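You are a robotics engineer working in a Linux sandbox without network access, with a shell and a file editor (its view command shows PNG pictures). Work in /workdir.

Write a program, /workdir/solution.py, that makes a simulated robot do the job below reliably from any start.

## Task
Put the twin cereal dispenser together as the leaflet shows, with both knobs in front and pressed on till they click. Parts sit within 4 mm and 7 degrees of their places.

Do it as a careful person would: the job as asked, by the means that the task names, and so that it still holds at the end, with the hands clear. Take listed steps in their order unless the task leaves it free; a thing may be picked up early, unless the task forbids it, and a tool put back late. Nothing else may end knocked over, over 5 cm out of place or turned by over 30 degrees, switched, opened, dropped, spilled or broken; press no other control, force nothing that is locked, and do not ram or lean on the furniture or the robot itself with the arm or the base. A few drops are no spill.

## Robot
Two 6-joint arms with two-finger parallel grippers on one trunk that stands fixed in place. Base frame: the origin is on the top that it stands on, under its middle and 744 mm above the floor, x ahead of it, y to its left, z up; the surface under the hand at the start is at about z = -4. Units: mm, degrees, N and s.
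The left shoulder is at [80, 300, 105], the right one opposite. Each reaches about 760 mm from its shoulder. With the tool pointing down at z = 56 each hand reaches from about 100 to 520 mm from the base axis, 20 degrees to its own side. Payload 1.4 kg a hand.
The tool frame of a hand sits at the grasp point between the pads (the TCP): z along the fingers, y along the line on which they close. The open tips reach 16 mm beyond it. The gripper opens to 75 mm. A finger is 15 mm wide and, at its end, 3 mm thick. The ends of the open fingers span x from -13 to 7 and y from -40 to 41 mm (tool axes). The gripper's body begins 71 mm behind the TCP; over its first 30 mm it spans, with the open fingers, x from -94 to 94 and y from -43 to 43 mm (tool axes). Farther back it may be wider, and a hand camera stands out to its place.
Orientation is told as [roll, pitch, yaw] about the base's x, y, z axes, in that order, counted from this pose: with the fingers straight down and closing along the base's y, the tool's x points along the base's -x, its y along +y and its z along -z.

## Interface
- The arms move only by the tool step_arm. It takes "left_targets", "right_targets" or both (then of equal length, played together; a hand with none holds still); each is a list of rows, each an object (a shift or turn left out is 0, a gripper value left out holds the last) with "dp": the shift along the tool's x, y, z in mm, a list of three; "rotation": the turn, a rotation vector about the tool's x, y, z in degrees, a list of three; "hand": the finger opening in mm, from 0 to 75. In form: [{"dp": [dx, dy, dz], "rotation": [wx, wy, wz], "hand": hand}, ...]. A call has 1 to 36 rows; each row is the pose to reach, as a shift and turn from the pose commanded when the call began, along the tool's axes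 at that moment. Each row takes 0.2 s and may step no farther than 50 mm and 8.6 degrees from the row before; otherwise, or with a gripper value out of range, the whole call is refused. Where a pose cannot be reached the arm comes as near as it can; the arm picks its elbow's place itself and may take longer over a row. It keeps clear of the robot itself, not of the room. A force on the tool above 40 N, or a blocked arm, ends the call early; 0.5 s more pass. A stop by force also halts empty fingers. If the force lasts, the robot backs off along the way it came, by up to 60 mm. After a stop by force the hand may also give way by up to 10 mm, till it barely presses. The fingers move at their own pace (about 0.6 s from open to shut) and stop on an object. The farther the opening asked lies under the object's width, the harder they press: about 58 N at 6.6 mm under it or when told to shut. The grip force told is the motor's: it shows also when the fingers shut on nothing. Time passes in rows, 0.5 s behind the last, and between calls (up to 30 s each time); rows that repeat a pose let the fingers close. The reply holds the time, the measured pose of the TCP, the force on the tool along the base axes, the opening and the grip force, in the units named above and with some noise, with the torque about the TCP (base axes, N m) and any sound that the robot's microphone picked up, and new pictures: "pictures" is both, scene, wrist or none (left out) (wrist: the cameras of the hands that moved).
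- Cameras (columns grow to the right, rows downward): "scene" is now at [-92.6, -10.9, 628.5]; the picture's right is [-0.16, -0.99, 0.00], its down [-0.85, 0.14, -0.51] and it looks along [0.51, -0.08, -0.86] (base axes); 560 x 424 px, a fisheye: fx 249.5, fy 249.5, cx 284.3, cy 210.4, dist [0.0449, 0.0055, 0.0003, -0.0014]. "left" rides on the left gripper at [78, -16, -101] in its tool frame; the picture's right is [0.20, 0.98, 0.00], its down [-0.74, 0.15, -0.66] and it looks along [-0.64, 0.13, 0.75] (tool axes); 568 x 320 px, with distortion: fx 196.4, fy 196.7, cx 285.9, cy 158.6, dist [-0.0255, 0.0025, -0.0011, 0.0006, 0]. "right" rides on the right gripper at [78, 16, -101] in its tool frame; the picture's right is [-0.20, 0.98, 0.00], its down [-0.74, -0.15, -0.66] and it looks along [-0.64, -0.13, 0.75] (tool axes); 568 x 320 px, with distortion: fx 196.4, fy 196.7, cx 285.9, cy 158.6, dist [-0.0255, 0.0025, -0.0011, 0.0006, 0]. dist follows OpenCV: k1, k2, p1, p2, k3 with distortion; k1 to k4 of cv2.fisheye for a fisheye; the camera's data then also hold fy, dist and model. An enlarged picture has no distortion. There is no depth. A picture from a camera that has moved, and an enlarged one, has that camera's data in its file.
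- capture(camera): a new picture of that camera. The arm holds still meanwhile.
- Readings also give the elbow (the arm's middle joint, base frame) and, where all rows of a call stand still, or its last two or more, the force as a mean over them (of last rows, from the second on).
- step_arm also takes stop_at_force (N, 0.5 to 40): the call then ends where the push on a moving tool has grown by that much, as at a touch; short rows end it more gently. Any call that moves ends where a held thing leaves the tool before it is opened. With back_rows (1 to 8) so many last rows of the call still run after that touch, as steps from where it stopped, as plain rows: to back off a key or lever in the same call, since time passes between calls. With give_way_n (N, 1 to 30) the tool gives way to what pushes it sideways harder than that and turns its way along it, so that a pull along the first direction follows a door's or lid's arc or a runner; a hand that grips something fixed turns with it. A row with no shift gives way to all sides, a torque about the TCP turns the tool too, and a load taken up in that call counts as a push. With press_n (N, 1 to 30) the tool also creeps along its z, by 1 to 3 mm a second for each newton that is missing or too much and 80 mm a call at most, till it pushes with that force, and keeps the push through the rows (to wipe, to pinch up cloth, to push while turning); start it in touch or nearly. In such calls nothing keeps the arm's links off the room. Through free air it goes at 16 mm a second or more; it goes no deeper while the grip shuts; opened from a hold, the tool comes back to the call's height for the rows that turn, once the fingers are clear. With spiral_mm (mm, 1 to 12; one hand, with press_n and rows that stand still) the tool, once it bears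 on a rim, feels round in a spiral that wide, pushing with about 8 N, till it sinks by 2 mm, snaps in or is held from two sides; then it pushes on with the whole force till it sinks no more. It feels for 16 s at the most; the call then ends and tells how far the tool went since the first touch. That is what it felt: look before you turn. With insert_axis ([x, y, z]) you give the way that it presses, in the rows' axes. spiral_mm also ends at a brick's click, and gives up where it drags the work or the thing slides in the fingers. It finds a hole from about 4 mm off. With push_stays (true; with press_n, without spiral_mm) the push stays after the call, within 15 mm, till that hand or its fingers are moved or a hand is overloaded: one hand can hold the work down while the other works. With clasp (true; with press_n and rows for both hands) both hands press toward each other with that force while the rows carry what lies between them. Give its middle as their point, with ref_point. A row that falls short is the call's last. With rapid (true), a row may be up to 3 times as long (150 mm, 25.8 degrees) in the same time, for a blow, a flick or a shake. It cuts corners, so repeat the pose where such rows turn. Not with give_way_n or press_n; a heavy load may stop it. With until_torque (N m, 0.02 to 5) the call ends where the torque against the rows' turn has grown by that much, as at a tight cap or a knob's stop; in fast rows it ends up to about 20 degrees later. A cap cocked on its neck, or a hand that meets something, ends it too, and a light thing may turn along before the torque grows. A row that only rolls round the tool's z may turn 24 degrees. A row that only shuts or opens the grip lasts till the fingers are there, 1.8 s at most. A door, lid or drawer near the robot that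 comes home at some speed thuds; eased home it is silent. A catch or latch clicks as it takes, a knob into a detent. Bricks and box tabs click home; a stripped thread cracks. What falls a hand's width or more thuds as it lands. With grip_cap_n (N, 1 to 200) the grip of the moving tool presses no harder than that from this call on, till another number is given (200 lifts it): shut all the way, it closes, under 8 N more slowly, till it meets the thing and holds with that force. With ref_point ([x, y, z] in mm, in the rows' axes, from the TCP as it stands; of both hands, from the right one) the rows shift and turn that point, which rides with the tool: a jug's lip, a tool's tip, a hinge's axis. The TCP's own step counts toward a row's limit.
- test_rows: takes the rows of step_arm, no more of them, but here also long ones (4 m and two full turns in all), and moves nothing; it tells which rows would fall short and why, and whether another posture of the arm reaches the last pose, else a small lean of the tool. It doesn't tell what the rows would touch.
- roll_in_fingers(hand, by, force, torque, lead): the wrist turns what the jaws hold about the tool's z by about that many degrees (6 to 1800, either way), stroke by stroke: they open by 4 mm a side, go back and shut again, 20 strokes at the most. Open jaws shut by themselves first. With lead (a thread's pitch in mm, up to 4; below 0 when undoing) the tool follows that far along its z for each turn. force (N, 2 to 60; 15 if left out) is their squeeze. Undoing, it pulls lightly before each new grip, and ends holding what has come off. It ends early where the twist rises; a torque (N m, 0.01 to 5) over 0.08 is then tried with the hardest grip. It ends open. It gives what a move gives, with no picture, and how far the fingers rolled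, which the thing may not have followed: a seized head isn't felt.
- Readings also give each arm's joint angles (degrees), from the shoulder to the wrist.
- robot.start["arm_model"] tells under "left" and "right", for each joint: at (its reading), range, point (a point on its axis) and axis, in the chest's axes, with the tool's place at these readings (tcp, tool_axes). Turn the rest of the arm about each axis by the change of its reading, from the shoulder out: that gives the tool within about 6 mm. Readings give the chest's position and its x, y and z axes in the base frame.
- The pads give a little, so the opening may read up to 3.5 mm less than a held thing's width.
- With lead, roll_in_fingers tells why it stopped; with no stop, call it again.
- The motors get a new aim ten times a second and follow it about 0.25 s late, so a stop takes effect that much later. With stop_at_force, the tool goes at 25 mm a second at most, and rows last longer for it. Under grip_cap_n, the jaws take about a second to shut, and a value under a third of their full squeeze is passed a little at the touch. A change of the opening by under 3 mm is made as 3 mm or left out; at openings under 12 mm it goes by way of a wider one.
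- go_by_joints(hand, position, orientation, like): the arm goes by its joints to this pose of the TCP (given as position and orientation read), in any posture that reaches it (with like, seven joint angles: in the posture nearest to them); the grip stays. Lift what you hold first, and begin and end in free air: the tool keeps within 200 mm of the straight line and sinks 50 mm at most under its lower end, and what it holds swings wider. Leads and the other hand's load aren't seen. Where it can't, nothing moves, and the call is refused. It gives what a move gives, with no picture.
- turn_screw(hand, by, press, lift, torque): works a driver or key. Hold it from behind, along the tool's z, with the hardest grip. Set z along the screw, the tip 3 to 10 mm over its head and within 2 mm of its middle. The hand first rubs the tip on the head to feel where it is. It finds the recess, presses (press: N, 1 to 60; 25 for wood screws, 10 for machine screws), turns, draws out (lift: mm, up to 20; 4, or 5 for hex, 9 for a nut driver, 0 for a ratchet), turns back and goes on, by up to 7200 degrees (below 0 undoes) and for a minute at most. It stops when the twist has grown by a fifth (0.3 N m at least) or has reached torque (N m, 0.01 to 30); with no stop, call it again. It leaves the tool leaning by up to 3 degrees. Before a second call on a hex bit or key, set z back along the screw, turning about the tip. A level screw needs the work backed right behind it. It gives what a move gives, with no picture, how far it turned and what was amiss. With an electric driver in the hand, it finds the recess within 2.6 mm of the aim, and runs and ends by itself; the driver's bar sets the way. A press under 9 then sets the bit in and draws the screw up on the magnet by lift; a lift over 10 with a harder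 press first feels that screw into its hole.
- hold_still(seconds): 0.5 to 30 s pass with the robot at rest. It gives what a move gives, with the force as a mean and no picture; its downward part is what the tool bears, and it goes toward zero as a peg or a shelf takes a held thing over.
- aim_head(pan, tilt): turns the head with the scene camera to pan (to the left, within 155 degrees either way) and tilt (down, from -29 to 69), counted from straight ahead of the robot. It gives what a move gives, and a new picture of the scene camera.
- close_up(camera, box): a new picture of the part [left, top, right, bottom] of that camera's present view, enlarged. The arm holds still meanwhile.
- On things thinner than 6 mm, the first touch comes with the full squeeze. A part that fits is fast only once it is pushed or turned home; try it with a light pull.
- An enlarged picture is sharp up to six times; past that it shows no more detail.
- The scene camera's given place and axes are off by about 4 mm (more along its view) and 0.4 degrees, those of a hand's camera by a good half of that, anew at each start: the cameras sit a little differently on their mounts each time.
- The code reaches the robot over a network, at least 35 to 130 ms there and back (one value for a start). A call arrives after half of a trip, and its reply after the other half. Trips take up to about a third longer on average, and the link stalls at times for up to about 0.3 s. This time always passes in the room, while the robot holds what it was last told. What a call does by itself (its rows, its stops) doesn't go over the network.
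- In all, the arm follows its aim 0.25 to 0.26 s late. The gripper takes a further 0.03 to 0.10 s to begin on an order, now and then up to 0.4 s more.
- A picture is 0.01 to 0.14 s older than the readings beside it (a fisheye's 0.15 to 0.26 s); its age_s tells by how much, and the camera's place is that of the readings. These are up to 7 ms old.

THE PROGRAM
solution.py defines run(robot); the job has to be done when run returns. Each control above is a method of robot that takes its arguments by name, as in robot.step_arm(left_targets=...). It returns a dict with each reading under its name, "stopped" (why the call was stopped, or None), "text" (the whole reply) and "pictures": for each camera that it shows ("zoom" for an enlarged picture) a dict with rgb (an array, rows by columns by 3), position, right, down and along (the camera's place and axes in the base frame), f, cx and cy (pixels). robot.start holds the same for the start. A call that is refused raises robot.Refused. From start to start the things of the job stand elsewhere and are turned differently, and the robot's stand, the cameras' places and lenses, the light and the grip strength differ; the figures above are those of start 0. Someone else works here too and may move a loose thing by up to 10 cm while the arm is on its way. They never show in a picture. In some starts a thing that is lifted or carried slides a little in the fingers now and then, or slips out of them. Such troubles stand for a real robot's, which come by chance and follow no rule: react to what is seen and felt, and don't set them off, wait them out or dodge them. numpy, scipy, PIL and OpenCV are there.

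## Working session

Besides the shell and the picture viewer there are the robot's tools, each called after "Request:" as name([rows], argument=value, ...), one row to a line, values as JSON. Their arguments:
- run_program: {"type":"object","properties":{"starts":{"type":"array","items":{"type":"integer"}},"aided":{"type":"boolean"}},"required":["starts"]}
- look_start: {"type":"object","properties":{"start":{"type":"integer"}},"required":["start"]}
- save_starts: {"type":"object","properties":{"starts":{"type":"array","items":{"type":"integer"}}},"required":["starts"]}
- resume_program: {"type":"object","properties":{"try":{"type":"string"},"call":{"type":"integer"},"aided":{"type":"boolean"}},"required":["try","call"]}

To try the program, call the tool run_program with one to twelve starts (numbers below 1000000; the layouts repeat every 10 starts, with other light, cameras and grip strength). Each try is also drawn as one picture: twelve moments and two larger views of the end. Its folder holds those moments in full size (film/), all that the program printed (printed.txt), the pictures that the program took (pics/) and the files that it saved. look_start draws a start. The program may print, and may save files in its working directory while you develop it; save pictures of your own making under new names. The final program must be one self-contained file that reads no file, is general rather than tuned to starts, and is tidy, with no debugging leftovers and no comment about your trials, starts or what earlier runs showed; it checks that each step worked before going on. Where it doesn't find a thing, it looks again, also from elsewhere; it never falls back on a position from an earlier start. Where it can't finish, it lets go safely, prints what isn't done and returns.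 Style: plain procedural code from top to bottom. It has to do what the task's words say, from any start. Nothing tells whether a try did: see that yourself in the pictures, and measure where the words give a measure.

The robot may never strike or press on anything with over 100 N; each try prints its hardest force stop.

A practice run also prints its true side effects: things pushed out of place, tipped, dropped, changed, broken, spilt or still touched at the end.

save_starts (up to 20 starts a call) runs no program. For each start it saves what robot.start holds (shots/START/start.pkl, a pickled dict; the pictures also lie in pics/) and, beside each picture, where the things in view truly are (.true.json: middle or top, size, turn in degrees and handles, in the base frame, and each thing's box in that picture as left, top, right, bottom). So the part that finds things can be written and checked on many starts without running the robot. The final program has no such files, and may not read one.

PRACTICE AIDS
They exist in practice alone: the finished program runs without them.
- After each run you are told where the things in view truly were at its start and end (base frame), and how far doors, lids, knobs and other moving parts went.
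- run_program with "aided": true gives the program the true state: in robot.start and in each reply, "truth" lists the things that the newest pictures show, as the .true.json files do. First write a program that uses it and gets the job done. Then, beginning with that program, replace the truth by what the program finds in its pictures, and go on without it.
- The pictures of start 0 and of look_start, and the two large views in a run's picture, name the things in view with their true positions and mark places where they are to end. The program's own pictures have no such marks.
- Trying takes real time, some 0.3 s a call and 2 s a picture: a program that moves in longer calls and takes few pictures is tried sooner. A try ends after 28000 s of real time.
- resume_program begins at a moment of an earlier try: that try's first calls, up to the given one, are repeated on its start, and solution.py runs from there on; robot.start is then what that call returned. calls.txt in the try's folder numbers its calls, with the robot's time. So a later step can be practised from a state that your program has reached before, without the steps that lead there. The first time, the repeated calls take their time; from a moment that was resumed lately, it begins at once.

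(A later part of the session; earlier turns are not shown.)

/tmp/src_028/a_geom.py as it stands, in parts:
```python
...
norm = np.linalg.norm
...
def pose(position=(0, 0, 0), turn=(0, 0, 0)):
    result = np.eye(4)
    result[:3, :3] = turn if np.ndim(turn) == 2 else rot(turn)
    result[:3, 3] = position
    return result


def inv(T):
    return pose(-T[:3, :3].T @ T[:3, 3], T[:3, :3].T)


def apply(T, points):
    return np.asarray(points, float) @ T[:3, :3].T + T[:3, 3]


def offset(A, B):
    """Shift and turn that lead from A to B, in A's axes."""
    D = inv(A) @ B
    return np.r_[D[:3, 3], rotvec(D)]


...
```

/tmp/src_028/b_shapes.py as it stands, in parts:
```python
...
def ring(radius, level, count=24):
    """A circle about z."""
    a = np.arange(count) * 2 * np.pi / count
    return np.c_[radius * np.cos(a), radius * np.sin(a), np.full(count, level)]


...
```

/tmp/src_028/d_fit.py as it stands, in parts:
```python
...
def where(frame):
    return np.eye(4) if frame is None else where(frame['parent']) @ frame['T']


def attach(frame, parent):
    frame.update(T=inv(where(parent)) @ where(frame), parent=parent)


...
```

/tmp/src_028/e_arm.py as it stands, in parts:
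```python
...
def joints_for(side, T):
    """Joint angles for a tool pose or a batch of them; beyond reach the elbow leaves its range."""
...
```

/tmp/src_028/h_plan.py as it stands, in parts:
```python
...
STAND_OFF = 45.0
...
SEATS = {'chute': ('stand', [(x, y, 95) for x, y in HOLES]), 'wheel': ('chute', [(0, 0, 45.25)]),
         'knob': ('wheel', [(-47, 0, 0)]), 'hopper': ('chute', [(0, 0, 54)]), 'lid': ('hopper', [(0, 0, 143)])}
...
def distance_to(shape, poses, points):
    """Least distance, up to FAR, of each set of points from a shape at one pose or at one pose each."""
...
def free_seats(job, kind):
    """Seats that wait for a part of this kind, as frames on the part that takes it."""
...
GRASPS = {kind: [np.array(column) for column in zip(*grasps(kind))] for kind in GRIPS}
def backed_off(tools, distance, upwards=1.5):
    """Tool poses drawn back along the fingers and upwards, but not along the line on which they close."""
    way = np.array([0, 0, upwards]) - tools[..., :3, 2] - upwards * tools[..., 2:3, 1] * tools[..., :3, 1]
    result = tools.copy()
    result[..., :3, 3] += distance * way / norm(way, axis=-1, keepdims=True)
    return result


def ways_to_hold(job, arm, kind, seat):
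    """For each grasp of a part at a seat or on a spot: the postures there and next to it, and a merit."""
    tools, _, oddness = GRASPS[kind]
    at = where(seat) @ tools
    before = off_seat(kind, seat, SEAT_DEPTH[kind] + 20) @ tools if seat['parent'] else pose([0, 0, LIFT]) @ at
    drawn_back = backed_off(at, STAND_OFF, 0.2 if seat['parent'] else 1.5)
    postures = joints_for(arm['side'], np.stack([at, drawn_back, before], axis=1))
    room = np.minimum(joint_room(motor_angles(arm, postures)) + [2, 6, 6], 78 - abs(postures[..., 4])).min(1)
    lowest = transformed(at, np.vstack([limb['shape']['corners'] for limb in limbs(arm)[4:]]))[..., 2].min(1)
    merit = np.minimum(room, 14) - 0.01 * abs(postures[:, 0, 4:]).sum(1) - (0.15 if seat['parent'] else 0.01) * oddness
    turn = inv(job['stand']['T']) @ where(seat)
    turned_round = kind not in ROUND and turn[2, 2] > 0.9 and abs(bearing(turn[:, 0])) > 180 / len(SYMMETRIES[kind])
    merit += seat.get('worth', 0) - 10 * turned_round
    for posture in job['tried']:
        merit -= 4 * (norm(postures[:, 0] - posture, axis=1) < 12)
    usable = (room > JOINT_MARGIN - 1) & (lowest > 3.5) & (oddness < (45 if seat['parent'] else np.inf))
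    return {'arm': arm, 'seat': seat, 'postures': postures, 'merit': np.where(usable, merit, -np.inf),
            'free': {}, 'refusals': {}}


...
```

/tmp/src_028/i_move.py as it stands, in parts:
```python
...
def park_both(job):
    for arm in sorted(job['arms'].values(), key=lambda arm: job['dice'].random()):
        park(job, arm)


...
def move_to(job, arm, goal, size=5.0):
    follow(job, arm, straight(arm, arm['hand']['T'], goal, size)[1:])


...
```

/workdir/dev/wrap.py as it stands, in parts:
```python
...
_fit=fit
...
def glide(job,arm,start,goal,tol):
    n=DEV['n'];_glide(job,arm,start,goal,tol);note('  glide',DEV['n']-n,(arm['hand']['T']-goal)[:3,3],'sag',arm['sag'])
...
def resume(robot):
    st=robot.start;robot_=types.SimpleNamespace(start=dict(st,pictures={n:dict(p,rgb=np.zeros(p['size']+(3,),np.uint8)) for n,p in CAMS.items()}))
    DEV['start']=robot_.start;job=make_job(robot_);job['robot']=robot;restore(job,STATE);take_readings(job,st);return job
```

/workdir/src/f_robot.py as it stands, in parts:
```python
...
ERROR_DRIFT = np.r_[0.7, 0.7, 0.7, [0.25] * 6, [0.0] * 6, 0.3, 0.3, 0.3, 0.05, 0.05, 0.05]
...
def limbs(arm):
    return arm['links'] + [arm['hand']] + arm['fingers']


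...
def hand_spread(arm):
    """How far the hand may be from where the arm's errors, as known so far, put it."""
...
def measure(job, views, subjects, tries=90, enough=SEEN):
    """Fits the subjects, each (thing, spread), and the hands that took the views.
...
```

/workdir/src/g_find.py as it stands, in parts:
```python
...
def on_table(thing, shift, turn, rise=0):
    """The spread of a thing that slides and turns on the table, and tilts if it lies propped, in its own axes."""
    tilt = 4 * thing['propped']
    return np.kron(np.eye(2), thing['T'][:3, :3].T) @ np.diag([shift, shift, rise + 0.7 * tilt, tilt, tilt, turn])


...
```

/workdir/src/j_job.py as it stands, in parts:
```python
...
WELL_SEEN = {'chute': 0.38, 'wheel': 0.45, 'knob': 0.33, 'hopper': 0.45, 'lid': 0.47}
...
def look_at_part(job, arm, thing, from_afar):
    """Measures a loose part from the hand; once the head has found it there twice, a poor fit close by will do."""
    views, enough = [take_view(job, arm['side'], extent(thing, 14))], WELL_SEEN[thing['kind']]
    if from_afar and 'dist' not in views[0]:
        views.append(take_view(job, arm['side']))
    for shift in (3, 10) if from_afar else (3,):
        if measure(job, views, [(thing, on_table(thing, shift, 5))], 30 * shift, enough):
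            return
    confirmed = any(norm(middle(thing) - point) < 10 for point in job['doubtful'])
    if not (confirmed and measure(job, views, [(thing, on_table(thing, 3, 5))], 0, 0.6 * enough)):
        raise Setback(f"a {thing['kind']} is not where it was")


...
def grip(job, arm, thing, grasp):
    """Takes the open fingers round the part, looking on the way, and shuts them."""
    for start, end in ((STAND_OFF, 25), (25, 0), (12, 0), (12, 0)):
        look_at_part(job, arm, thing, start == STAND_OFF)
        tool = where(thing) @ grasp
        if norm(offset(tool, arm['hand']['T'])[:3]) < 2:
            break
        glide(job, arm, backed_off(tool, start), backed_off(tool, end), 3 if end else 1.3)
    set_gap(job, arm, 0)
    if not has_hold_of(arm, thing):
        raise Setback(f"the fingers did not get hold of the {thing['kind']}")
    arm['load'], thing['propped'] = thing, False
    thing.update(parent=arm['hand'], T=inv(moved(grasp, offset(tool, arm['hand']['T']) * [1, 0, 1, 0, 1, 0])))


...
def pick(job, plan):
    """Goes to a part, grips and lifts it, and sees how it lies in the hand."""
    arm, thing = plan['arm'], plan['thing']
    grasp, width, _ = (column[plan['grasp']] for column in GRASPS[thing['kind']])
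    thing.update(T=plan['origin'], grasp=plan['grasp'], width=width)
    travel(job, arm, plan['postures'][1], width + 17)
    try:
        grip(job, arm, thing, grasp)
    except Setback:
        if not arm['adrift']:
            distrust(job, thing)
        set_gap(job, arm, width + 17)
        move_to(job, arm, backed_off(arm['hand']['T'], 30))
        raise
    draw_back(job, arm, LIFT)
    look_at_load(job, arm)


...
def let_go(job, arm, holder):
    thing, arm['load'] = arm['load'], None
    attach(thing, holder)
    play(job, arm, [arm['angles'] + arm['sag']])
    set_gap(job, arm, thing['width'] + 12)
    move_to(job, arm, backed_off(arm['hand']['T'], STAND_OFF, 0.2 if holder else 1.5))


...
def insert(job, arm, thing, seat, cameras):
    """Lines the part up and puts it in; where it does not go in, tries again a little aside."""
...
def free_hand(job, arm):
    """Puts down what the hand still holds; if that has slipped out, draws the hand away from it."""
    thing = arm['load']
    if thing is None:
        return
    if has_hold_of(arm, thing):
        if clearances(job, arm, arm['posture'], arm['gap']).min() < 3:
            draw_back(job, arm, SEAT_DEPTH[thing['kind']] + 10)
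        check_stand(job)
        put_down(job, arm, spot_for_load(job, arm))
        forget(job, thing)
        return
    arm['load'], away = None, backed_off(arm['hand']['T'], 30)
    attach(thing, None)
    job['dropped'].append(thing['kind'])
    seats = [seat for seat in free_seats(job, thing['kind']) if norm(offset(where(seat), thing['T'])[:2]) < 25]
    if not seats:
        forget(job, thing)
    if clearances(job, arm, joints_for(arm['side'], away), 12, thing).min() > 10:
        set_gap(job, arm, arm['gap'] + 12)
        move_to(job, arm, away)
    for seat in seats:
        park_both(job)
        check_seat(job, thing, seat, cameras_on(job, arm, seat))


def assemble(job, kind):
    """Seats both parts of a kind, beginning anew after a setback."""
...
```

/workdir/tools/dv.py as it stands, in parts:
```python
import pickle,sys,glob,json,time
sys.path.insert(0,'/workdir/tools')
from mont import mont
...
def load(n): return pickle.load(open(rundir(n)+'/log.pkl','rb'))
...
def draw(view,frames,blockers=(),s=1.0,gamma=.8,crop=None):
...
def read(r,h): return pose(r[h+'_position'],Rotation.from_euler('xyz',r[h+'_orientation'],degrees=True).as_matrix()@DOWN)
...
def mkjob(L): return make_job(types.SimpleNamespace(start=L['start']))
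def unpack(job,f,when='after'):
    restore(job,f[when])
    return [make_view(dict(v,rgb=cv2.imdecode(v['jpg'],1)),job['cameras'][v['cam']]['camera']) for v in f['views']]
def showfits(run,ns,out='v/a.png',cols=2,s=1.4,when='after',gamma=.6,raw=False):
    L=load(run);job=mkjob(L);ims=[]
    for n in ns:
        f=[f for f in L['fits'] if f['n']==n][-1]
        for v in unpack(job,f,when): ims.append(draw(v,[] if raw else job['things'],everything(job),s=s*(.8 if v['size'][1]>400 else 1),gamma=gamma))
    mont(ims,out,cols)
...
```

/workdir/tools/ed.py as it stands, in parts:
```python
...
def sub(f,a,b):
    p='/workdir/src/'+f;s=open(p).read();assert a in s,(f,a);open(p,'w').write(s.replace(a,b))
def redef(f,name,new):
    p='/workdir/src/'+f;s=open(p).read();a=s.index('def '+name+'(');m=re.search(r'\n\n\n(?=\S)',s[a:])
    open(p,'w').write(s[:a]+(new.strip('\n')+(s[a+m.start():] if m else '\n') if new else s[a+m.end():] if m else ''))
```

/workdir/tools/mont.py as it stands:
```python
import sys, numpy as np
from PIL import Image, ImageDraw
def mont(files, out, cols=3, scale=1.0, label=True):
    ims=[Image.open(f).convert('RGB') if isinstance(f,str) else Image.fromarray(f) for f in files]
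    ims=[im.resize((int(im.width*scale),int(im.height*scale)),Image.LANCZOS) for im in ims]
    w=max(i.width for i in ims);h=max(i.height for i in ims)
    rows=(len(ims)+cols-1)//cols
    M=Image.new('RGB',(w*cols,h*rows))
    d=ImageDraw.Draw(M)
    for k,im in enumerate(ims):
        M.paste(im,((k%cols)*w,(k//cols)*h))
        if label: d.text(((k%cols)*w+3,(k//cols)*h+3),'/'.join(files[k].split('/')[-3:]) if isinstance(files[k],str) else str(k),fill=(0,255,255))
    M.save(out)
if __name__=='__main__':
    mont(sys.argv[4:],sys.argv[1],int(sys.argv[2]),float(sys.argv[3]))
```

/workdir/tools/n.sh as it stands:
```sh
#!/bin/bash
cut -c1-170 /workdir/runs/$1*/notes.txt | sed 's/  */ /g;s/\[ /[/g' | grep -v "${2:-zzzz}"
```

```bash
cd /workdir; cat > dev/t24.py <<'E'
exec(open('tools/dv.py').read())
L=load((28,232));job=mkjob(L);_fit=fit
def fit(*a):
    r=_fit(*a);print('%.2f'%r[0][0],end=' ');return r
for n in (1042,4206,925):
  f=[f for f in L['fits'] if f['n']==n][0]
  for sh,shift,tries in [((0,0,0),13,390)]+[(s,3,90) for s in ring(12,0,6)]:
    V=unpack(job,f,'before');th=job['things'][f['subjects'][0][0]];T0=th['T'];th['T']=pose(sh)@T0;arm=job['arms']['right'];H=arm['hand']['T']
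    ok=measure(job,V,[(th,on_table(th,shift,5))],tries,0);print(n,shift,(th['T']-T0)[:2,3].round(),(arm['hand']['T']-H)[:3,3].round(1),offset(H,arm['hand']['T'])[3:])
  print(norm(hand_spread(arm),axis=1))
E
python3 dev/t24.py
```

```text
0.61 1042 13 [-5.00 12.00] [-7.00 -3.70 -5.10] [-0.20 -0.29  1.03]
0.28 1042 3 [ 9.00  6.00] [ 1.30 -4.70 -3.20] [ 0.41 -0.54  0.97]
0.60 1042 3 [-2.00 12.00] [-4.70 -3.90 -4.90] [ 0.37 -0.29  1.40]
0.24 1042 3 [-3.00  7.00] [-0.10 -4.90 -2.20] [ 0.74 -0.94  0.72]
0.07 1042 3 [-10.00  -1.00] [-0.00 -4.90 -2.10] [ 0.74 -0.93  0.72]
0.10 1042 3 [-10.00 -17.00] [ 0.50 -5.00 -1.60] [ 0.74 -0.96  0.63]
0.09 1042 3 [  4.00 -12.00] [ 0.30 -5.00 -1.90] [ 0.73 -0.96  0.67]
[ 0.53  0.42  0.45  0.08  0.08  0.09]
0.25 4206 13 [ 14.00  24.00] [ 5.80 -1.20  5.00] [ 1.15 -0.37 -1.29]
0.27 4206 3 [ 19.00   4.00] [ 4.70 -1.50  4.20] [ 1.12 -0.36 -1.11]
0.28 4206 3 [ 5.00  9.00] [ 2.10 -3.50 -0.20] [ 0.53 -0.36 -0.29]
0.27 4206 3 [ 1.00  7.00] [ 3.70 -1.50  2.70] [ 1.00 -0.42 -0.84]
0.24 4206 3 [-8.00  5.00] [ 0.70 -4.20 -0.10] [ 0.59 -0.24 -0.20]
0.11 4206 3 [ 1.00 -7.00] [ 4.10 -1.70  3.70] [ 1.07 -0.34 -0.99]
0.18 4206 3 [  7.00 -11.00] [ 1.90 -3.50 -0.50] [ 0.51 -0.37 -0.23]
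[ 0.63  0.48  0.59  0.09  0.09  0.10]
0.72 925 13 [-3.00 -3.00] [ 0.00  0.00  0.00] [ 0.00  0.00  0.00]
0.40 925 3 [ 10.00   1.00] [ 0.00  0.00  0.00] [ 0.00  0.00  0.00]
0.42 925 3 [  6.00  11.00] [ 0.00  0.00  0.00] [ 0.00  0.00  0.00]
0.42 925 3 [  2.00  11.00] [ 0.00  0.00  0.00] [ 0.00  0.00  0.00]
0.35 925 3 [-12.00   1.00] [ 0.00  0.00  0.00] [ 0.00  0.00  0.00]
0.40 925 3 [-2.00 -9.00] [ 0.00  0.00  0.00] [ 0.00  0.00  0.00]
0.35 925 3 [ 6.00 -8.00] [ 0.00  0.00  0.00] [ 0.00  0.00  0.00]
[ 3.77  2.17  3.54  0.42  0.66  0.37]
```

```bash
cd /workdir; sed -i 's/for shift in (3, 10) if from_afar/for shift in (3, 8, 13) if from_afar/' src/j_job.py; cat > dev/m6.py <<'E'
def dev_run(robot):
    job=resume(robot);job['walls']=job['fixtures'][3:];job['dropped']=[next(k for k in SEATS if free_seats(job,k))]
    for kind in SEATS:
        if free_seats(job,kind): assemble(job,kind)
    park_both(job)
E
tools/mk.sh dev/m6.py 028_start231 657
```

```text
(no output)
```

Request:
resume_program(try="028_start231", call=657)

```text
start 231: the program ran to its end; ended at 1813 s after 1309 calls; force stops 0; side effects: none; picture: runs/030_start231/film.png
truly, at the start (base frame, mm): dispenser stand middle [370.0, 101.0, 50.0], turned -86.0 degrees; dispenser chute middle [172.0, 202.0, 24.0], turned -105.0 degrees; paddle wheel middle [248.0, 323.0, 14.0], turned -106.0 degrees; cereal hopper middle [398.0, 322.0, 68.0], turned -88.0 degrees; hopper lid middle [380.0, 520.0, 10.0], turned -95.0 degrees; dispenser chute middle [226.0, -50.0, 24.0], turned -79.0 degrees; paddle wheel middle [269.0, -184.0, 14.0], turned -116.0 degrees; cereal hopper middle [451.0, -122.0, 68.0], turned -84.0 degrees; hopper lid middle [517.0, -274.0, 10.0], turned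 -57.0 degrees; dispenser knob middle [128.0, 442.0, 9.0], turned -88.0 degrees; dispenser knob middle [393.0, -330.0, 9.0], turned -89.0 degrees; cereal dispenser leaflet middle [634.0, 403.0, 126.0], turned -87.0 degrees; oatmeal box middle [733.0, -233.0, 78.0], turned -88.0 degrees; oatmeal box middle [739.0, -383.0, 78.0], turned -88.0 degrees
truly, at the end (base frame, mm): dispenser stand middle [370.0, 101.0, 50.0], turned -86.0 degrees; dispenser chute middle [359.0, 165.0, 119.0], turned -87.0 degrees; paddle wheel middle [352.0, 164.0, 133.0], turned -87.0 degrees; cereal hopper middle [368.0, 37.0, 217.0], turned -176.0 degrees; hopper lid middle [359.0, 165.0, 302.0], turned -87.0 degrees; dispenser chute middle [367.0, 37.0, 119.0], turned -86.0 degrees; paddle wheel middle [361.0, 37.0, 133.0], turned -86.0 degrees; cereal hopper middle [359.0, 164.0, 217.0], turned -87.0 degrees; hopper lid middle [368.0, 37.0, 302.0], turned -86.0 degrees; dispenser knob middle [312.0, 162.0, 133.0], turned -87.0 degrees; dispenser knob middle [321.0, 34.0, 133.0], turned -86.0 degrees
Trying again: a hopper is not where it was.
Trying again: the right arm stopped: out of reach.
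Trying again: the right arm stopped: out of reach.
Trying again: a hopper is not where it was.
Trying again: a lid is not where it was.
Trying again: a lid is not where it was.
Trying again: a lid is not where it was.
Trying again: the left arm stopped: stopped in row 11 (left hand): the held thing left the tool; the commanded pose is now the measured one.
```

```bash
cd /workdir; tools/n.sh 030_start231 'camfit\|line_up\|glide\|CHECK' | awk '$3!="best_fit" || ($5>0.34 && $4!="stand")' | cut -c1-125 | head -150
```

```text
4 872s best_fit lid 0.49 [389. 521. 0.] 85 [0. 0. 1.]
5 872s best_fit lid 0.45 [527. -276. 0.] 33 [0. 0. 1.]
9 872s best_fit hopper 0.52 [439. 402. 60.] 155 [-1. 0. 0.]
10 872s best_fit hopper 0.66 [438. 394. 65.] 159 [-1. 0. -0.]
202 872s plan hopper left -9.53 127.50 [438. 394.] [210. -134. 55.]
206 914s measure hopper False 0.41 d [0. 0. 0. 0. 0. 0.]
206 914s measure hopper False 0.42 d [0. 0. 0. 0. 0. 0.]
206 914s measure hopper False 0.41 d [0. 0. 0. 0. 0. 0.]
207 917s gap 81.80 74.70
208 919s SETBACK a hopper is not where it was
212 932s best_fit lid 0.50 [389. 521. 0.] 85 [0. 0. 1.]
213 932s best_fit lid 0.44 [527. -276. 0.] 33 [0. 0. 1.]
217 932s best_fit hopper 0.64 [440. 396. 64.] 158 [-1. 0. -0.]
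218 932s best_fit hopper 0.66 [437. 394. 66.] 159 [-1. 0. -0.]
224 932s best_fit hopper 0.41 [447. 413. 41.] 117 [-1. 0. 0.]
406 932s plan hopper left -5.70 137.50 [437. 394.] [158. -34. 55.]
410 978s measure hopper False 0.44 d [0. 0. 0. 0. 0. 0.]
410 978s measure hopper False 0.44 d [0. 0. 0. 0. 0. 0.]
410 978s measure hopper False 0.44 d [0. 0. 0. 0. 0. 0.]
410 978s measure hopper True 0.30 d [-0.5 3. 0.1 0.3 0.6 0.2] l[-1.3 1.8 2.6 -0.3 0. -0.1]
412 983s measure hopper True 0.50 d [3.6 -5. 2.9 -1.1 -1.1 -0. ] l[0.5 -1.2 -1.1 0.2 0. 0.2]
414 986s measure hopper False 0.38 d [0. 0. 0. 0. 0. 0.]
414 986s measure hopper True 0.39 d [0.2 0.4 0.5 -0.3 0.1 -0.4] l[-0.1 0.2 0.3 -0.1 -0. -0. ]
415 988s gap 0 67.00
417 990s measure hopper True 0.44 d [-0.2 0. -0.1 -0.3 0.1 -0.3] l[0.3 0.2 -0.1 -0.1 0.1 0.1]
421 1012s measure hopper True 0.39 d [3.3 3. -2.5 2.6 -1. -0.4] l[2.3 0.8 2.6 -0.4 0.7 -0.1]
427 1024s gap 76.80 75.10
431 1037s best_fit lid 0.64 [389. 521. 0.] 85 [0. 0. 1.]
432 1037s best_fit lid 0.44 [527. -276. 0.] 33 [0. 0. 1.]
433 1037s best_fit hopper 0.55 [156. -44. 55.] -58 [-1. -0. 0.]
435 1037s plan hopper right 11.73 50.00 [156. -44.] [376. 36. 149.]
437 1044s measure hopper True 0.49 d [0. 2. -2.1 6.3 0. -0. ] r[-0.5 2.8 -3. -0.9 0.1 -1.1]
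439 1047s measure hopper True 0.64 d [0. 3.7 2.7 8.6 0. -0. ] r[-0.7 -0.8 0. -0. 0.9 0.5]
442 1054s measure hopper True 0.71 d [0. 2.5 2.2 10. 0. -0. ] r[0.3 -0.8 0.5 0.1 0. -0.1]
445 1058s gap 20.50 20.40
446 1060s SETBACK the right arm stopped: out of reach
451 1071s best_fit lid 0.63 [389. 521. 0.] 85 [0. 0. 1.]
452 1071s best_fit lid 0.45 [527. -276. 0.] 33 [0. 0. 1.]
453 1071s best_fit hopper 0.58 [167. -39. 55.] -83 [-1. 0. 0.]
536 1071s plan hopper right 6.88 45.00 [167. -39.] [208. -90. 0.]
540 1087s measure hopper True 0.61 d [-0. -4.6 -6.5 2.8 0. -0. ] r[2.3 4. -0.2 -0.4 0.4 0.1]
542 1090s measure hopper True 0.58 d [0. -4.2 -6.3 4.6 -0. -0. ] r[-0.9 1.1 -0.5 -0.1 -0.3 0.1]
546 1101s measure hopper True 0.64 d [0. -3.5 -8.1 7.9 0. -0. ] r[-0.8 0.2 -0.5 0.1 0. 0.2]
548 1104s measure hopper True 0.63 d [0. -3.6 -3.5 6.7 0. -0. ] r[-2.6 0.3 1.1 -0.1 0.1 0.1]
551 1107s gap 20.50 20.40
552 1110s SETBACK the right arm stopped: out of reach
557 1123s best_fit lid 0.64 [389. 521. 0.] 85 [0. 0. 1.]
558 1123s best_fit lid 0.44 [527. -276. 0.] 33 [0. 0. 1.]
559 1123s best_fit hopper 0.62 [147. -9. 55.] -105 [-1. 0. 0.]
659 1123s plan hopper left -1.07 155.00 [147. -9.] [189. -45. 55.]
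663 1142s measure hopper False 0.45 d [0. 0. 0. 0. 0. 0.]
663 1142s measure hopper False 0.45 d [0. 0. 0. 0. 0. 0.]
663 1142s measure hopper False 0.45 d [0. 0. 0. 0. 0. 0.]
664 1145s gap 81.80 75.10
665 1146s SETBACK a hopper is not where it was
669 1158s best_fit lid 0.62 [389. 521. 0.] 85 [0. 0. 1.]
670 1158s best_fit lid 0.45 [527. -276. 0.] 33 [0. 0. 1.]
674 1158s best_fit hopper 0.37 [382. 520. 153.] 84 [-0. 0. -1.]
675 1158s best_fit hopper 0.63 [147. -9. 55.] -105 [-1. 0. 0.]
771 1158s plan hopper left -0.35 130.00 [147. -9.] [130. 76. 55.]
775 1192s measure hopper False 0.42 d [0. 0. 0. 0. 0. 0.]
775 1192s measure hopper False 0.41 d [0. 0. 0. 0. 0. 0.]
775 1192s measure hopper False 0.41 d [0. 0. 0. 0. 0. 0.]
775 1192s measure hopper True 0.37 d [0. 0.2 -0. -0.2 0. 0. ] l[1. -0.8 -0.8 0.1 0. -0. ]
777 1197s measure hopper False 0.43 d [0. 0. 0. 0. 0. 0.]
777 1197s measure hopper True 0.40 d [0. -0. 1.8 0.3 0. -0. ] l[-0.4 0.1 0.4 0.1 -0.3 0. ]
780 1203s measure hopper False 0.38 d [0. 0. 0. 0. 0. 0.]
780 1203s measure hopper True 0.41 d [0. 0.4 -2.5 0.1 0. -0. ] l[0.4 0.1 -0.1 -0.2 0.3 0.3]
784 1210s measure hopper False 0.37 d [0. 0. 0. 0. 0. 0.]
784 1210s measure hopper True 0.39 d [0. -0.4 0.3 -0.1 0. 0. ] l[0.2 -0.4 -0.1 0. 0.1 0.1]
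785 1212s gap 0 67.00
787 1214s measure hopper True 0.52 d [1. 0. 0.1 0.2 -1.5 -0.3] l[0.7 0.2 -0.2 -0. 0. -0.1]
789 1220s measure hopper True 0.39 d [0.4 -0.8 7.6 0.8 -0. 0.2] l[-2.2 -0.5 -1.4 0.4 -0. -0.6]
794 1229s gap 76.80 75.10
798 1240s best_fit lid 0.62 [389. 521. 0.] 85 [0. 0. 1.]
799 1240s best_fit lid 0.45 [527. -276. 0.] 33 [0. 0. 1.]
800 1240s best_fit hopper 0.58 [127. 73. 55.] -62 [-1. -0. 0.]
802 1240s plan hopper right 11.16 50.00 [127. 73.] [377. 36. 149.]
805 1250s measure hopper True 0.62 d [0. 2.2 0.8 3.8 0. -0. ] r[-1.6 -2.8 0.5 0.3 -0.4 -0. ]
807 1253s measure hopper True 0.67 d [0. 0.4 -0.9 0.1 0. -0. ] r[0.3 -0.4 0.8 0.1 -0.2 -0.1]
809 1257s measure hopper True 0.75 d [0. 0.4 -0.5 -0.1 0. 0. ] r[-0.3 -0.5 0. 0.1 0. 0.1]
810 1258s gap 0 3.00
812 1260s measure hopper True 0.74 d [0.9 0.8 0.8 0.2 -0.7 -0.1] r[-0.1 0.2 -0.1 -0. -0.1 0. ]
816 1285s watching True [-58. -57. 132. 48. -16. -11.]
819 1285s measure hopper True 0.57 d [4. 2.9 -2.4 -0.5 -2. 0.1] l[-1.8 -1.1 -1.3 0.6 -1. -0.1] r[1.3 2.6 -0.8 -0.6 0.1 -0.3]
826 1296s measure hopper True 0.56 d [1.9 -0.7 -0.1 -0. -0.1 -0.2] l[0.1 0.4 0.1 -0.1 -0. -0. ] r[1.4 0.6 -1. -0.2 0.2 -0.4]
834 1309s measure hopper True 0.57 d [0.2 0.2 -0. 0.1 0. -0.2] l[0.1 0.1 -0.1 -0. 0. -0. ] r[-0.3 -0.1 -0. -0. 0. 0.1]
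835 1313s down hopper [-0.32 -0.03 0.45 0.63 -0.42 -0.42] [1.1 2.1 1.3]
838 1313s measure hopper True 0.61 d [0. 0.2 0.1 0.1 -0. 0. ] l[-0.2 0. 0.1 0. 0. -0. ] r[-0.2 -0.1 0.2 0. -0.1 0. ]
838 1313s short 0.35
840 1316s gap 15.50 15.90
844 1319s measure stand True 0.50 d [-0.1 -0.1 0. 0. 0. 0. ] l[-0. -0. -0. 0. -0. -0.] r[1.1 0.5 -2.8 -0.3 0. -0.1]
844 1319s seated hopper [0.15 0.06 -0.16 0.3 0.32 -0.31] 0.63 0.57
848 1338s best_fit lid 0.64 [389. 521. 0.] 85 [0. 0. 1.]
849 1338s best_fit lid 0.44 [527. -276. 0.] 33 [0. 0. 1.]
850 1338s plan lid left 12.27 47.50 [389. 521.] [368. 165. 293.]
853 1348s measure lid True 0.63 d [-0.3 2.3 0. 0. 0. -0.1] l[0.7 1.8 0.4 0.6 0.1 0.1]
856 1353s measure lid True 0.63 d [0.3 0. 0. 0. 0. 0.1] l[1. 0.3 -1.3 -0.2 -0. -0.1]
858 1356s measure lid True 0.69 d [0. 0.1 0. 0. 0. -0. ] l[-0.4 -0.2 -0.4 -0.1 -0.1 0.1]
859 1358s gap 0 24.40
861 1360s measure lid True 0.68 d [1.3 0.1 -0.1 -0.3 -0.2 -0.2] l[0.2 -0.4 -0.5 0. 0.1 -0.1]
864 1378s watching True [47. 6. 59. 62. -20. -15.]
867 1378s measure lid True 0.67 d [-1. 0.2 0.3 0.3 0.1 0.6] l[-0.3 -2.2 1.7 -0.2 0.3 0.3] r[-1.1 -2.1 3.4 0.9 0.3 0.1]
871 1381s measure lid True 0.66 d [0.1 -0.2 -0.1 -0.1 0.1 -0.2] l[0.2 -1.2 0.1 -0.1 -0. 0.1] r[-0.4 0.1 -0. 0. 0. 0. ]
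880 1395s measure lid True 0.64 d [0.1 -0.1 -0.1 -0.1 0.1 -0.2] l[0.3 0.2 -0.4 -0.3 0. -0.1] r[-0.1 -0.1 -0.1 -0.1 0. -0. ]
886 1402s measure lid True 0.65 d [0.4 0.2 -0. -0. -0.1 0.2] l[-0.2 0.3 -0. 0. 0. 0. ] r[-0. -0.1 -0. 0. -0. 0. ]
897 1421s measure lid True 0.65 d [-0.4 -0.1 0.1 -0. 0. 0.1] l[0.1 -0.6 0. 0.2 0. 0.1] r[0. 0.2 -0.1 -0. -0. 0. ]
904 1430s measure lid True 0.65 d [-0. -0.1 0. -0. 0. -0. ] l[-0.1 -0.1 -0.2 -0.1 -0. -0. ] r[0.1 -0. 0.1 -0. 0. 0. ]
905 1434s down lid [-0.19 0.14 3.11 -0.6 -1.39 0.16] [0.9 -0.4 2.2]
908 1434s measure lid True 0.71 d [-0.1 0.1 -0. 0.1 -0. 0. ] l[0.4 0.7 0.1 -0. -0. -0.1] r[-0.1 -0.1 0.2 -0. -0. 0. ]
908 1434s short 2.46
910 1436s gap 37.60 37.40
914 1439s measure stand True 0.40 d [-0.2 -0.2 0. 0. 0. 0.1] l[-0.4 -0.2 1.1 0.3 -0.2 -0.1] r[0.1 0. 0. 0. 0. -0.1]
914 1439s seated lid [0.07 0.56 0.1 0.13 0.3 0.03] 0.71 0.65
917 1452s best_fit lid 0.45 [527. -276. 0.] 33 [0. 0. 1.]
918 1452s plan lid right 9.57 52.50 [527. -276.] [376. 37. 293.]
921 1462s measure lid False 0.38 d [0. 0. 0. 0. 0. 0.]
921 1462s measure lid False 0.39 d [0. 0. 0. 0. 0. 0.]
921 1462s measure lid False 0.38 d [0. 0. 0. 0. 0. 0.]
922 1465s gap 42.60 42.90
923 1467s SETBACK a lid is not where it was
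931 1479s best_fit lid 0.46 [527. -276. 0.] 33 [0. 0. 1.]
938 1479s plan lid right 5.53 52.50 [527. -276.] [376. 37. 293.]
941 1491s measure lid False 0.38 d [0. 0. 0. 0. 0. 0.]
941 1491s measure lid False 0.43 d [0. 0. 0. 0. 0. 0.]
941 1491s measure lid False 0.40 d [0. 0. 0. 0. 0. 0.]
941 1491s measure lid False 0.15 d [0. 0. 0. 0. 0. 0.]
942 1495s gap 42.60 42.90
943 1496s SETBACK a lid is not where it was
951 1509s best_fit lid 0.46 [527. -276. 0.] 33 [0. 0. 1.]
961 1518s best_fit lid 0.37 [512. -286. 0.] 35 [0. 0. 1.]
1051 1526s plan lid right 7.63 42.50 [512. -286.] [324. -281. 0.]
1054 1541s measure lid False 0.34 d [0. 0. 0. 0. 0. 0.]
1054 1541s measure lid False 0.42 d [0. 0. 0. 0. 0. 0.]
1054 1541s measure lid False 0.45 d [0. 0. 0. 0. 0. 0.]
1055 1544s gap 42.60 42.90
1056 1546s SETBACK a lid is not where it was
1064 1558s best_fit lid 0.46 [527. -276. 0.] 33 [0. 0. 1.]
1073 1567s best_fit lid 0.35 [511. -286. 0.] 35 [0. 0. 1.]
1074 1567s best_fit lid 0.37 [511. -285. 0.] 35 [0. 0. 1.]
1112 1626s best_fit lid 0.45 [527. -276. 0.] 33 [0. 0. 1.]
1216 1626s plan lid right 7.65 45.00 [527. -276.] [399. -190. 0.]
1218 1643s measure lid True 0.67 d [3.3 0.7 0. 0. 0. 0.3] r[-6.3 1. -2.8 -0.5 -1.6 0.6]
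1221 1648s measure lid True 0.66 d [0.8 0.7 0. 0. 0. -0.1] r[0.6 -1.5 -0.5 0.1 -0. 0.2]
1223 1651s measure lid True 0.69 d [-0.4 0.4 0. 0. 0. -0. ] r[-0. 0.4 -0.1 -0.1 -0. 0. ]
1224 1652s gap 0 24.40
1226 1654s measure lid True 0.69 d [0.8 -0. -0. 0. -0.2 -0. ] r[1.2 -0.6 0.2 0.1 0.1 0.1]
1228 1660s measure lid True 0.70 d [0.5 -0. 0. -0. -1.1 0. ] r[3.5 -3.6 1. 0.5 0.3 -0.8]
1234 1672s gap 37.60 37.40
1237 1680s best_fit lid 0.61 [400. -190. 0.] 2 [0. 0. 1.]
```

```bash
cd /workdir; cat > dev/t24.py <<'E'
exec(open('tools/dv.py').read())
showfits((30,231),[437,439,442,921,941,1054],'v/a.png',cols=3,s=.85)
E
python3 dev/t24.py; tools/n.sh 030_start231 | sed -n '/^435/,/^446/p'
```

```text
435 1037s plan hopper right 11.73 50.00 [156. -44.] [376. 36. 149.]
437 1044s measure hopper True 0.49 d [0. 2. -2.1 6.3 0. -0. ] r[-0.5 2.8 -3. -0.9 0.1 -1.1]
438 1047s glide 1 [-0.14 0.33 0.58] sag [-0.2 0.15 -0.98 -0.23 0.14 -0.23]
439 1047s measure hopper True 0.64 d [0. 3.7 2.7 8.6 0. -0. ] r[-0.7 -0.8 0. -0. 0.9 0.5]
441 1054s glide 2 [0.23 -0.51 -0.14] sag [-0.23 0.34 -1.09 -0.48 0.09 -0.43]
442 1054s measure hopper True 0.71 d [0. 2.5 2.2 10. 0. -0. ] r[0.3 -0.8 0.5 0.1 0. -0.1]
445 1058s gap 20.50 20.40
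446 1060s SETBACK the right arm stopped: out of reach
```

View /workdir/v/a.png

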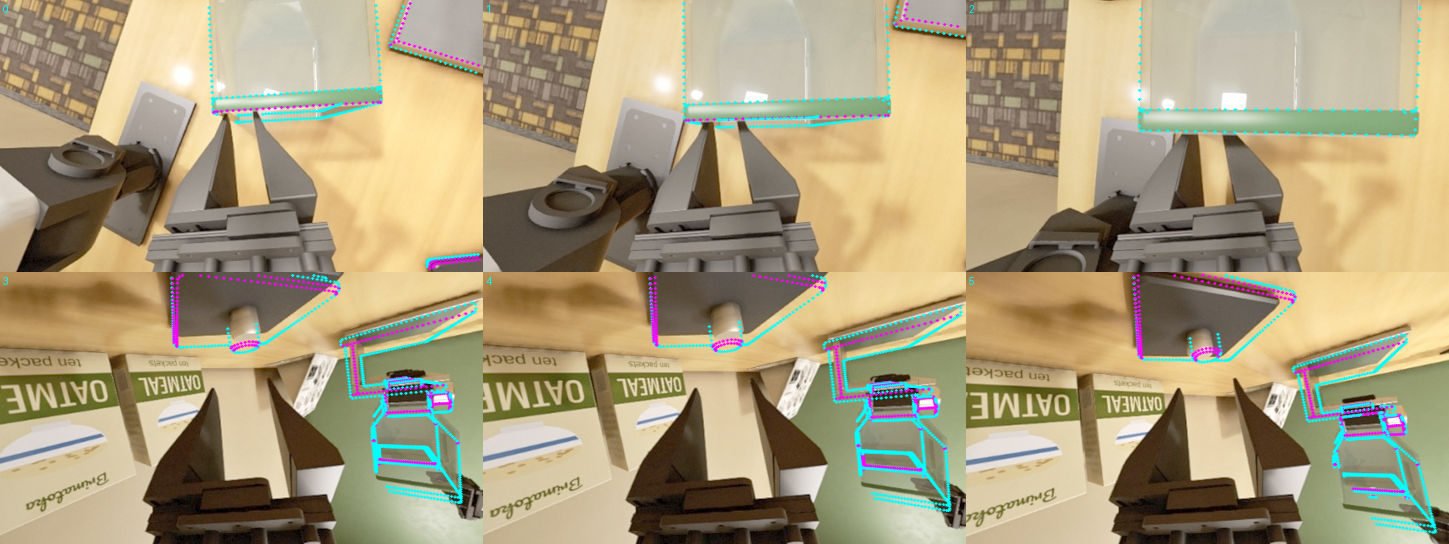

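```bash
cd /workdir; cat > dev/t24.py <<'E'
exec(open('tools/dv.py').read())
L=load((30,231));job=mkjob(L);ims=[]
for n in (437,439,442,540,542,546,548,805,807,809):
    f=[f for f in L['fits'] if f['n']==n][-1];V=unpack(job,f);th=job['things'][f['subjects'][0][0]];arm=job['arms']['right']
    H=inv(where(th))@arm['hand']['T']
    print(n,[round(float(distance_to(th['shape'],where(th),apply(where(l),l['shape']['surface'])))) for l in limbs(arm)],'tip',apply(H,[0,0,14.5]).round(1),'y',H[:3,1],arm['force'],arm['posture'].round())
    if n in(442,548): ims.append(draw(V[0],[th]+arm['fingers'],[],s=1.3,gamma=1))
mont(ims,'v/a.png',2)
for n,c,k,r,a in L['log']:
    if n in(443,549): print(n,c,r['text'][:400])
E
python3 dev/t24.py | sed 's/  */ /g;s/\.00//g'
```

```text
437 [40, 40, 40, 40, 40, -3, -1] tip [-29.40 -37.60 151.50] y [-0.01 0.99 -0.11] [ 1.10 0.60 0.90] [ -6 -0 130 78 -31 43]
439 [40, 40, 40, 40, 36, -11, -8] tip [-10.70 -36.80 143.80] y [ 0.01 0.99 -0.14] [ 1 -0.80 1] [ -9 -6 140 72 -33 48]
442 [40, 40, 40, 40, 27, -17, -11] tip [ 14 -33.30 138.30] y [ 0.01 0.98 -0.18] [-0.80 -0.90 0.50] [-11 -14 152 65 -34 54]
540 [40, 40, 40, 40, 40, 25, 1] tip [-30.60 70.20 146.50] y [ 0.02 1 -0.02] [ 0.70 -0.20 1.70] [-10 -3 136 65 -44 68]
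542 [40, 40, 40, 40, 40, 26, 2] tip [-11.60 71.30 139.80] y [ 0 1 -0.07] [ 0.40 0.10 0.80] [ -8 -8 143 57 -44 72]
546 [40, 40, 40, 40, 34, 30, 6] tip [ 13.10 75.50 130.50] y [ 0 0.99 -0.14] [-1.20 0.10 0.90] [ -7 -14 154 47 -45 80]
548 [40, 40, 40, 40, 32, 28, 4] tip [ 16.40 73.90 127.60] y [-0 0.99 -0.11] [ 0.40 -0.50 -0.20] [ -8 -30 163 47 -45 90]
805 [40, 40, 40, 40, 40, -5, 8] tip [-26.20 -54.10 149.70] y [ 0.04 1 -0.06] [ 1 0 1] [ 28 -16 141 57 -40 91]
807 [40, 40, 40, 40, 38, -12, 9] tip [ -8.90 -53.70 139.20] y [ 0 1 -0] [ 0.20 -0.20 0.20] [ 32 -20 149 45 -40 100]
809 [40, 40, 40, 40, 31, -15, 9] tip [ 13.70 -54.10 132.50] y [ 0 1 -0] [ 0 -0.20 0.80] [ 35 -17 153 36 -40 103]
443 step_arm time: 1055.8
left_position: [276.8, 302.7, 439.6]
left_orientation: [-18.5, -82.7, 17.9]
left_wrist_force: [0.0, -0.8, -1.0]
left_wrist_torque: [-0.01, -0.04, 0.06]
left_finger_gap: 75.1
left_grip_force: 0.1
left_joint angles: [-6.5, -41.7, 0.0, 89.0, 49.6, 82.8, 1.4]
left_elbow: [-94.9, 281.9, 302.0]
right_position: [142.5, -187.6, 50.9]
right_orientation: [-2.8, 40.6, -78.7]
right_wrist_force: [
549 step_arm time: 1105.6
left_position: [276.8, 302.7, 439.6]
left_orientation: [-18.5, -82.7, 17.9]
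left_wrist_force: [-0.2, -0.1, -0.8]
left_wrist_torque: [0.0, 0.03, 0.03]
left_finger_gap: 75.1
left_grip_force: 0.1
left_joint angles: [-6.5, -41.7, 0.0, 89.0, 49.6, 82.8, 1.4]
left_elbow: [-94.9, 281.9, 302.0]
right_position: [178.5, -161.9, 46.4]
right_orientation: [-3.7, 45.2, -102.3]
right_wrist_force: [0
```

View /workdir/v/a.png

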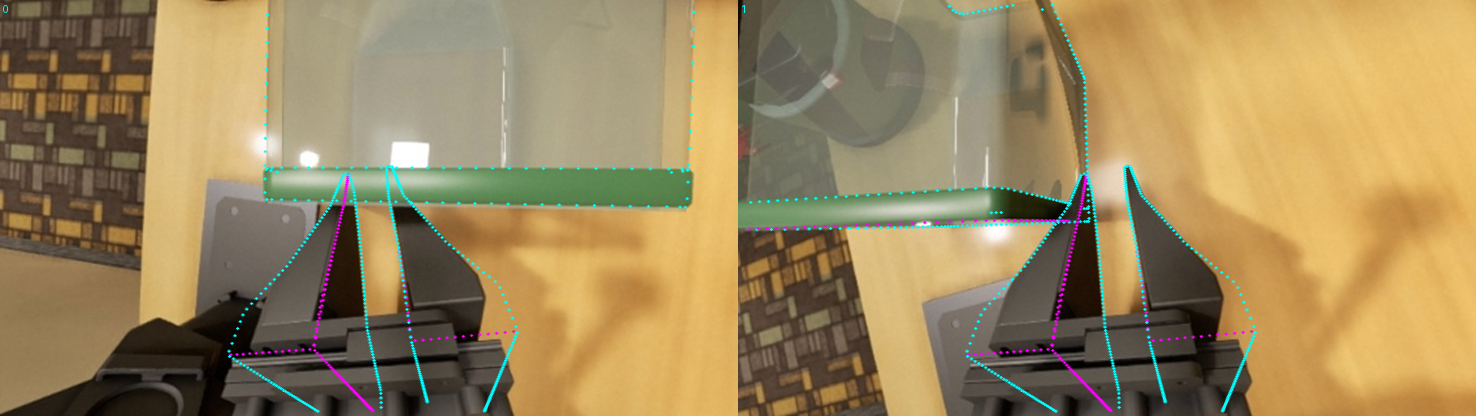

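```bash
cd /workdir; cat > /tmp/e.py <<'E'
import sys;sys.path.insert(0,'/workdir/tools')
from ed import *
h='h_plan.py';j='j_job.py'
redef(h,'backed_off','''def backed_off(tools, distance, part, widths):
    """Tool poses drawn back along the fingers and upwards, or out of the part's mouth if they are astride its wall."""
    out = (0.2 if part['parent'] else 1.5) * np.where(np.less(widths, 4)[..., None], where(part)[:3, 2], [0, 0, 1])
    closing, ahead = tools[..., :3, 1], tools[..., :3, 2]
    way = out - ahead - (out * closing).sum(-1, keepdims=True) * closing
    result = tools.copy()
    result[..., :3, 3] += distance * way / norm(way, axis=-1, keepdims=True)
    return result
''')
sub(h,"    tools, _, oddness = GRASPS[kind]","    tools, widths, oddness = GRASPS[kind]")
sub(h,"""    drawn_back = backed_off(at, STAND_OFF, 0.2 if seat['parent'] else 1.5)
    postures = joints_for(arm['side'], np.stack([at, drawn_back, before], axis=1))""","""    postures = joints_for(arm['side'], np.stack([at, backed_off(at, STAND_OFF, seat, widths), before], axis=1))""")
sub(j,"glide(job, arm, backed_off(tool, start), backed_off(tool, end), 3 if end else 1.3)","glide(job, arm, *(backed_off(tool, way, thing, thing['width']) for way in (start, end)), 3 if end else 1.3)")
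sub(j,"move_to(job, arm, backed_off(arm['hand']['T'], 30))","move_to(job, arm, backed_off(arm['hand']['T'], 30, thing, width))")
sub(j,"backed_off(arm['hand']['T'], STAND_OFF, 0.2 if holder else 1.5)","backed_off(arm['hand']['T'], STAND_OFF, thing, thing['width'])")
sub(j,"""    arm['load'], away = None, backed_off(arm['hand']['T'], 30)
    attach(thing, None)
""","""    attach(thing, None)
    arm['load'], away = None, backed_off(arm['hand']['T'], 30, thing, thing['width'])
""")
E
python3 /tmp/e.py; grep -n backed_off src/*; cat > dev/t24.py <<'E'
exec(open('tools/dv.py').read())
_fit=fit
def fit(*a):
    r=_fit(*a);print('%.2f'%r[0][0],end=' ');return r
for R,ns in (((28,232),(1042,4206,925)),((30,231),(206,410,663,775,921,941,1054))):
 L=load(R);job=mkjob(L)
 for n in ns:
  f=[f for f in L['fits'] if f['n']==n][0];print(n,end=': ')
  for grow in (0,2,6):
    V=unpack(job,f,'before');th=job['things'][f['subjects'][0][0]];arm=job['arms'][f['views'][0]['cam']];H=arm['hand']['T']
    for shift in (3,8,13):
        if measure(job,V,[(th,on_table(th,shift,5))],30*shift,WELL_SEEN[th['kind']]): break
        arm['doubt']=arm['doubt']+grow*np.diag(ERROR_DRIFT**2)
    print(offset(H,arm['hand']['T'])[3:].round(1),end=' | ')
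  print()
E
python3 dev/t24.py| sed 's/  */ /g'
```

```text
src/h_plan.py:148:def backed_off(tools, distance, part, widths):
src/h_plan.py:163:    postures = joints_for(arm['side'], np.stack([at, backed_off(at, STAND_OFF, seat, widths), before], axis=1))
src/j_job.py:174:        glide(job, arm, *(backed_off(tool, way, thing, thing['width']) for way in (start, end)), 3 if end else 1.3)
src/j_job.py:208:        move_to(job, arm, backed_off(arm['hand']['T'], 30, thing, width))
src/j_job.py:282:    move_to(job, arm, backed_off(arm['hand']['T'], STAND_OFF, thing, thing['width']))
src/j_job.py:377:    arm['load'], away = None, backed_off(arm['hand']['T'], 30, thing, thing['width'])
1042: 0.22 0.61 [-0.20 -0.30 1.00] | 0.22 0.62 [ 0.30 -0.50 1.20] | 0.22 0.62 [ 0.30 -0.50 1.20] | 
4206: 0.27 0.28 0.25 [ 0.00 0.00 0.00] | 0.27 0.54 [-0.40 -1.10 0.30] | 0.27 0.55 [-0.50 -1.20 0.20] | 
925: 0.41 0.71 [-0.70 -2.00 0.80] | 0.41 0.72 [-0.70 -1.10 0.50] | 0.41 0.73 [-0.70 -1.10 0.40] | 
206: 0.36 0.40 0.36 [ 0.00 0.00 0.00] | 0.36 0.40 0.36 [ 0.00 0.00 0.00] | 0.36 0.40 0.36 [ 0.00 0.00 0.00] | 
410: 0.43 0.43 0.43 [ 0.00 0.00 0.00] | 0.43 0.43 0.43 [ 0.00 0.00 0.00] | 0.43 0.43 0.43 [ 0.00 0.00 0.00] | 
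663: 0.45 0.45 0.44 [ 0.00 0.00 0.00] | 0.45 0.45 0.44 [ 0.00 0.00 0.00] | 0.45 0.45 0.44 [ 0.00 0.00 0.00] | 
775: 0.40 0.40 0.40 [ 0.00 0.00 0.00] | 0.40 0.40 0.40 [ 0.00 0.00 0.00] | 0.40 0.40 0.40 [ 0.00 0.00 0.00] | 
921: 0.36 0.36 0.36 [ 0.00 0.00 0.00] | 0.36 0.37 0.53 [ 0.10 -2.10 -0.20] | 0.36 0.53 [ 0.10 -2.10 -0.20] | 
941: 0.43 0.41 0.40 [ 0.00 0.00 0.00] | 0.43 0.41 0.56 [ 0.20 -2.10 -0.10] | 0.43 0.56 [ 0.20 -2.10 -0.10] | 
1054: 0.31 0.42 0.44 [ 0.00 0.00 0.00] | 0.31 0.42 0.53 [ 0.40 -2.30 0.20] | 0.31 0.54 [ 0.40 -2.30 0.20] | 
```

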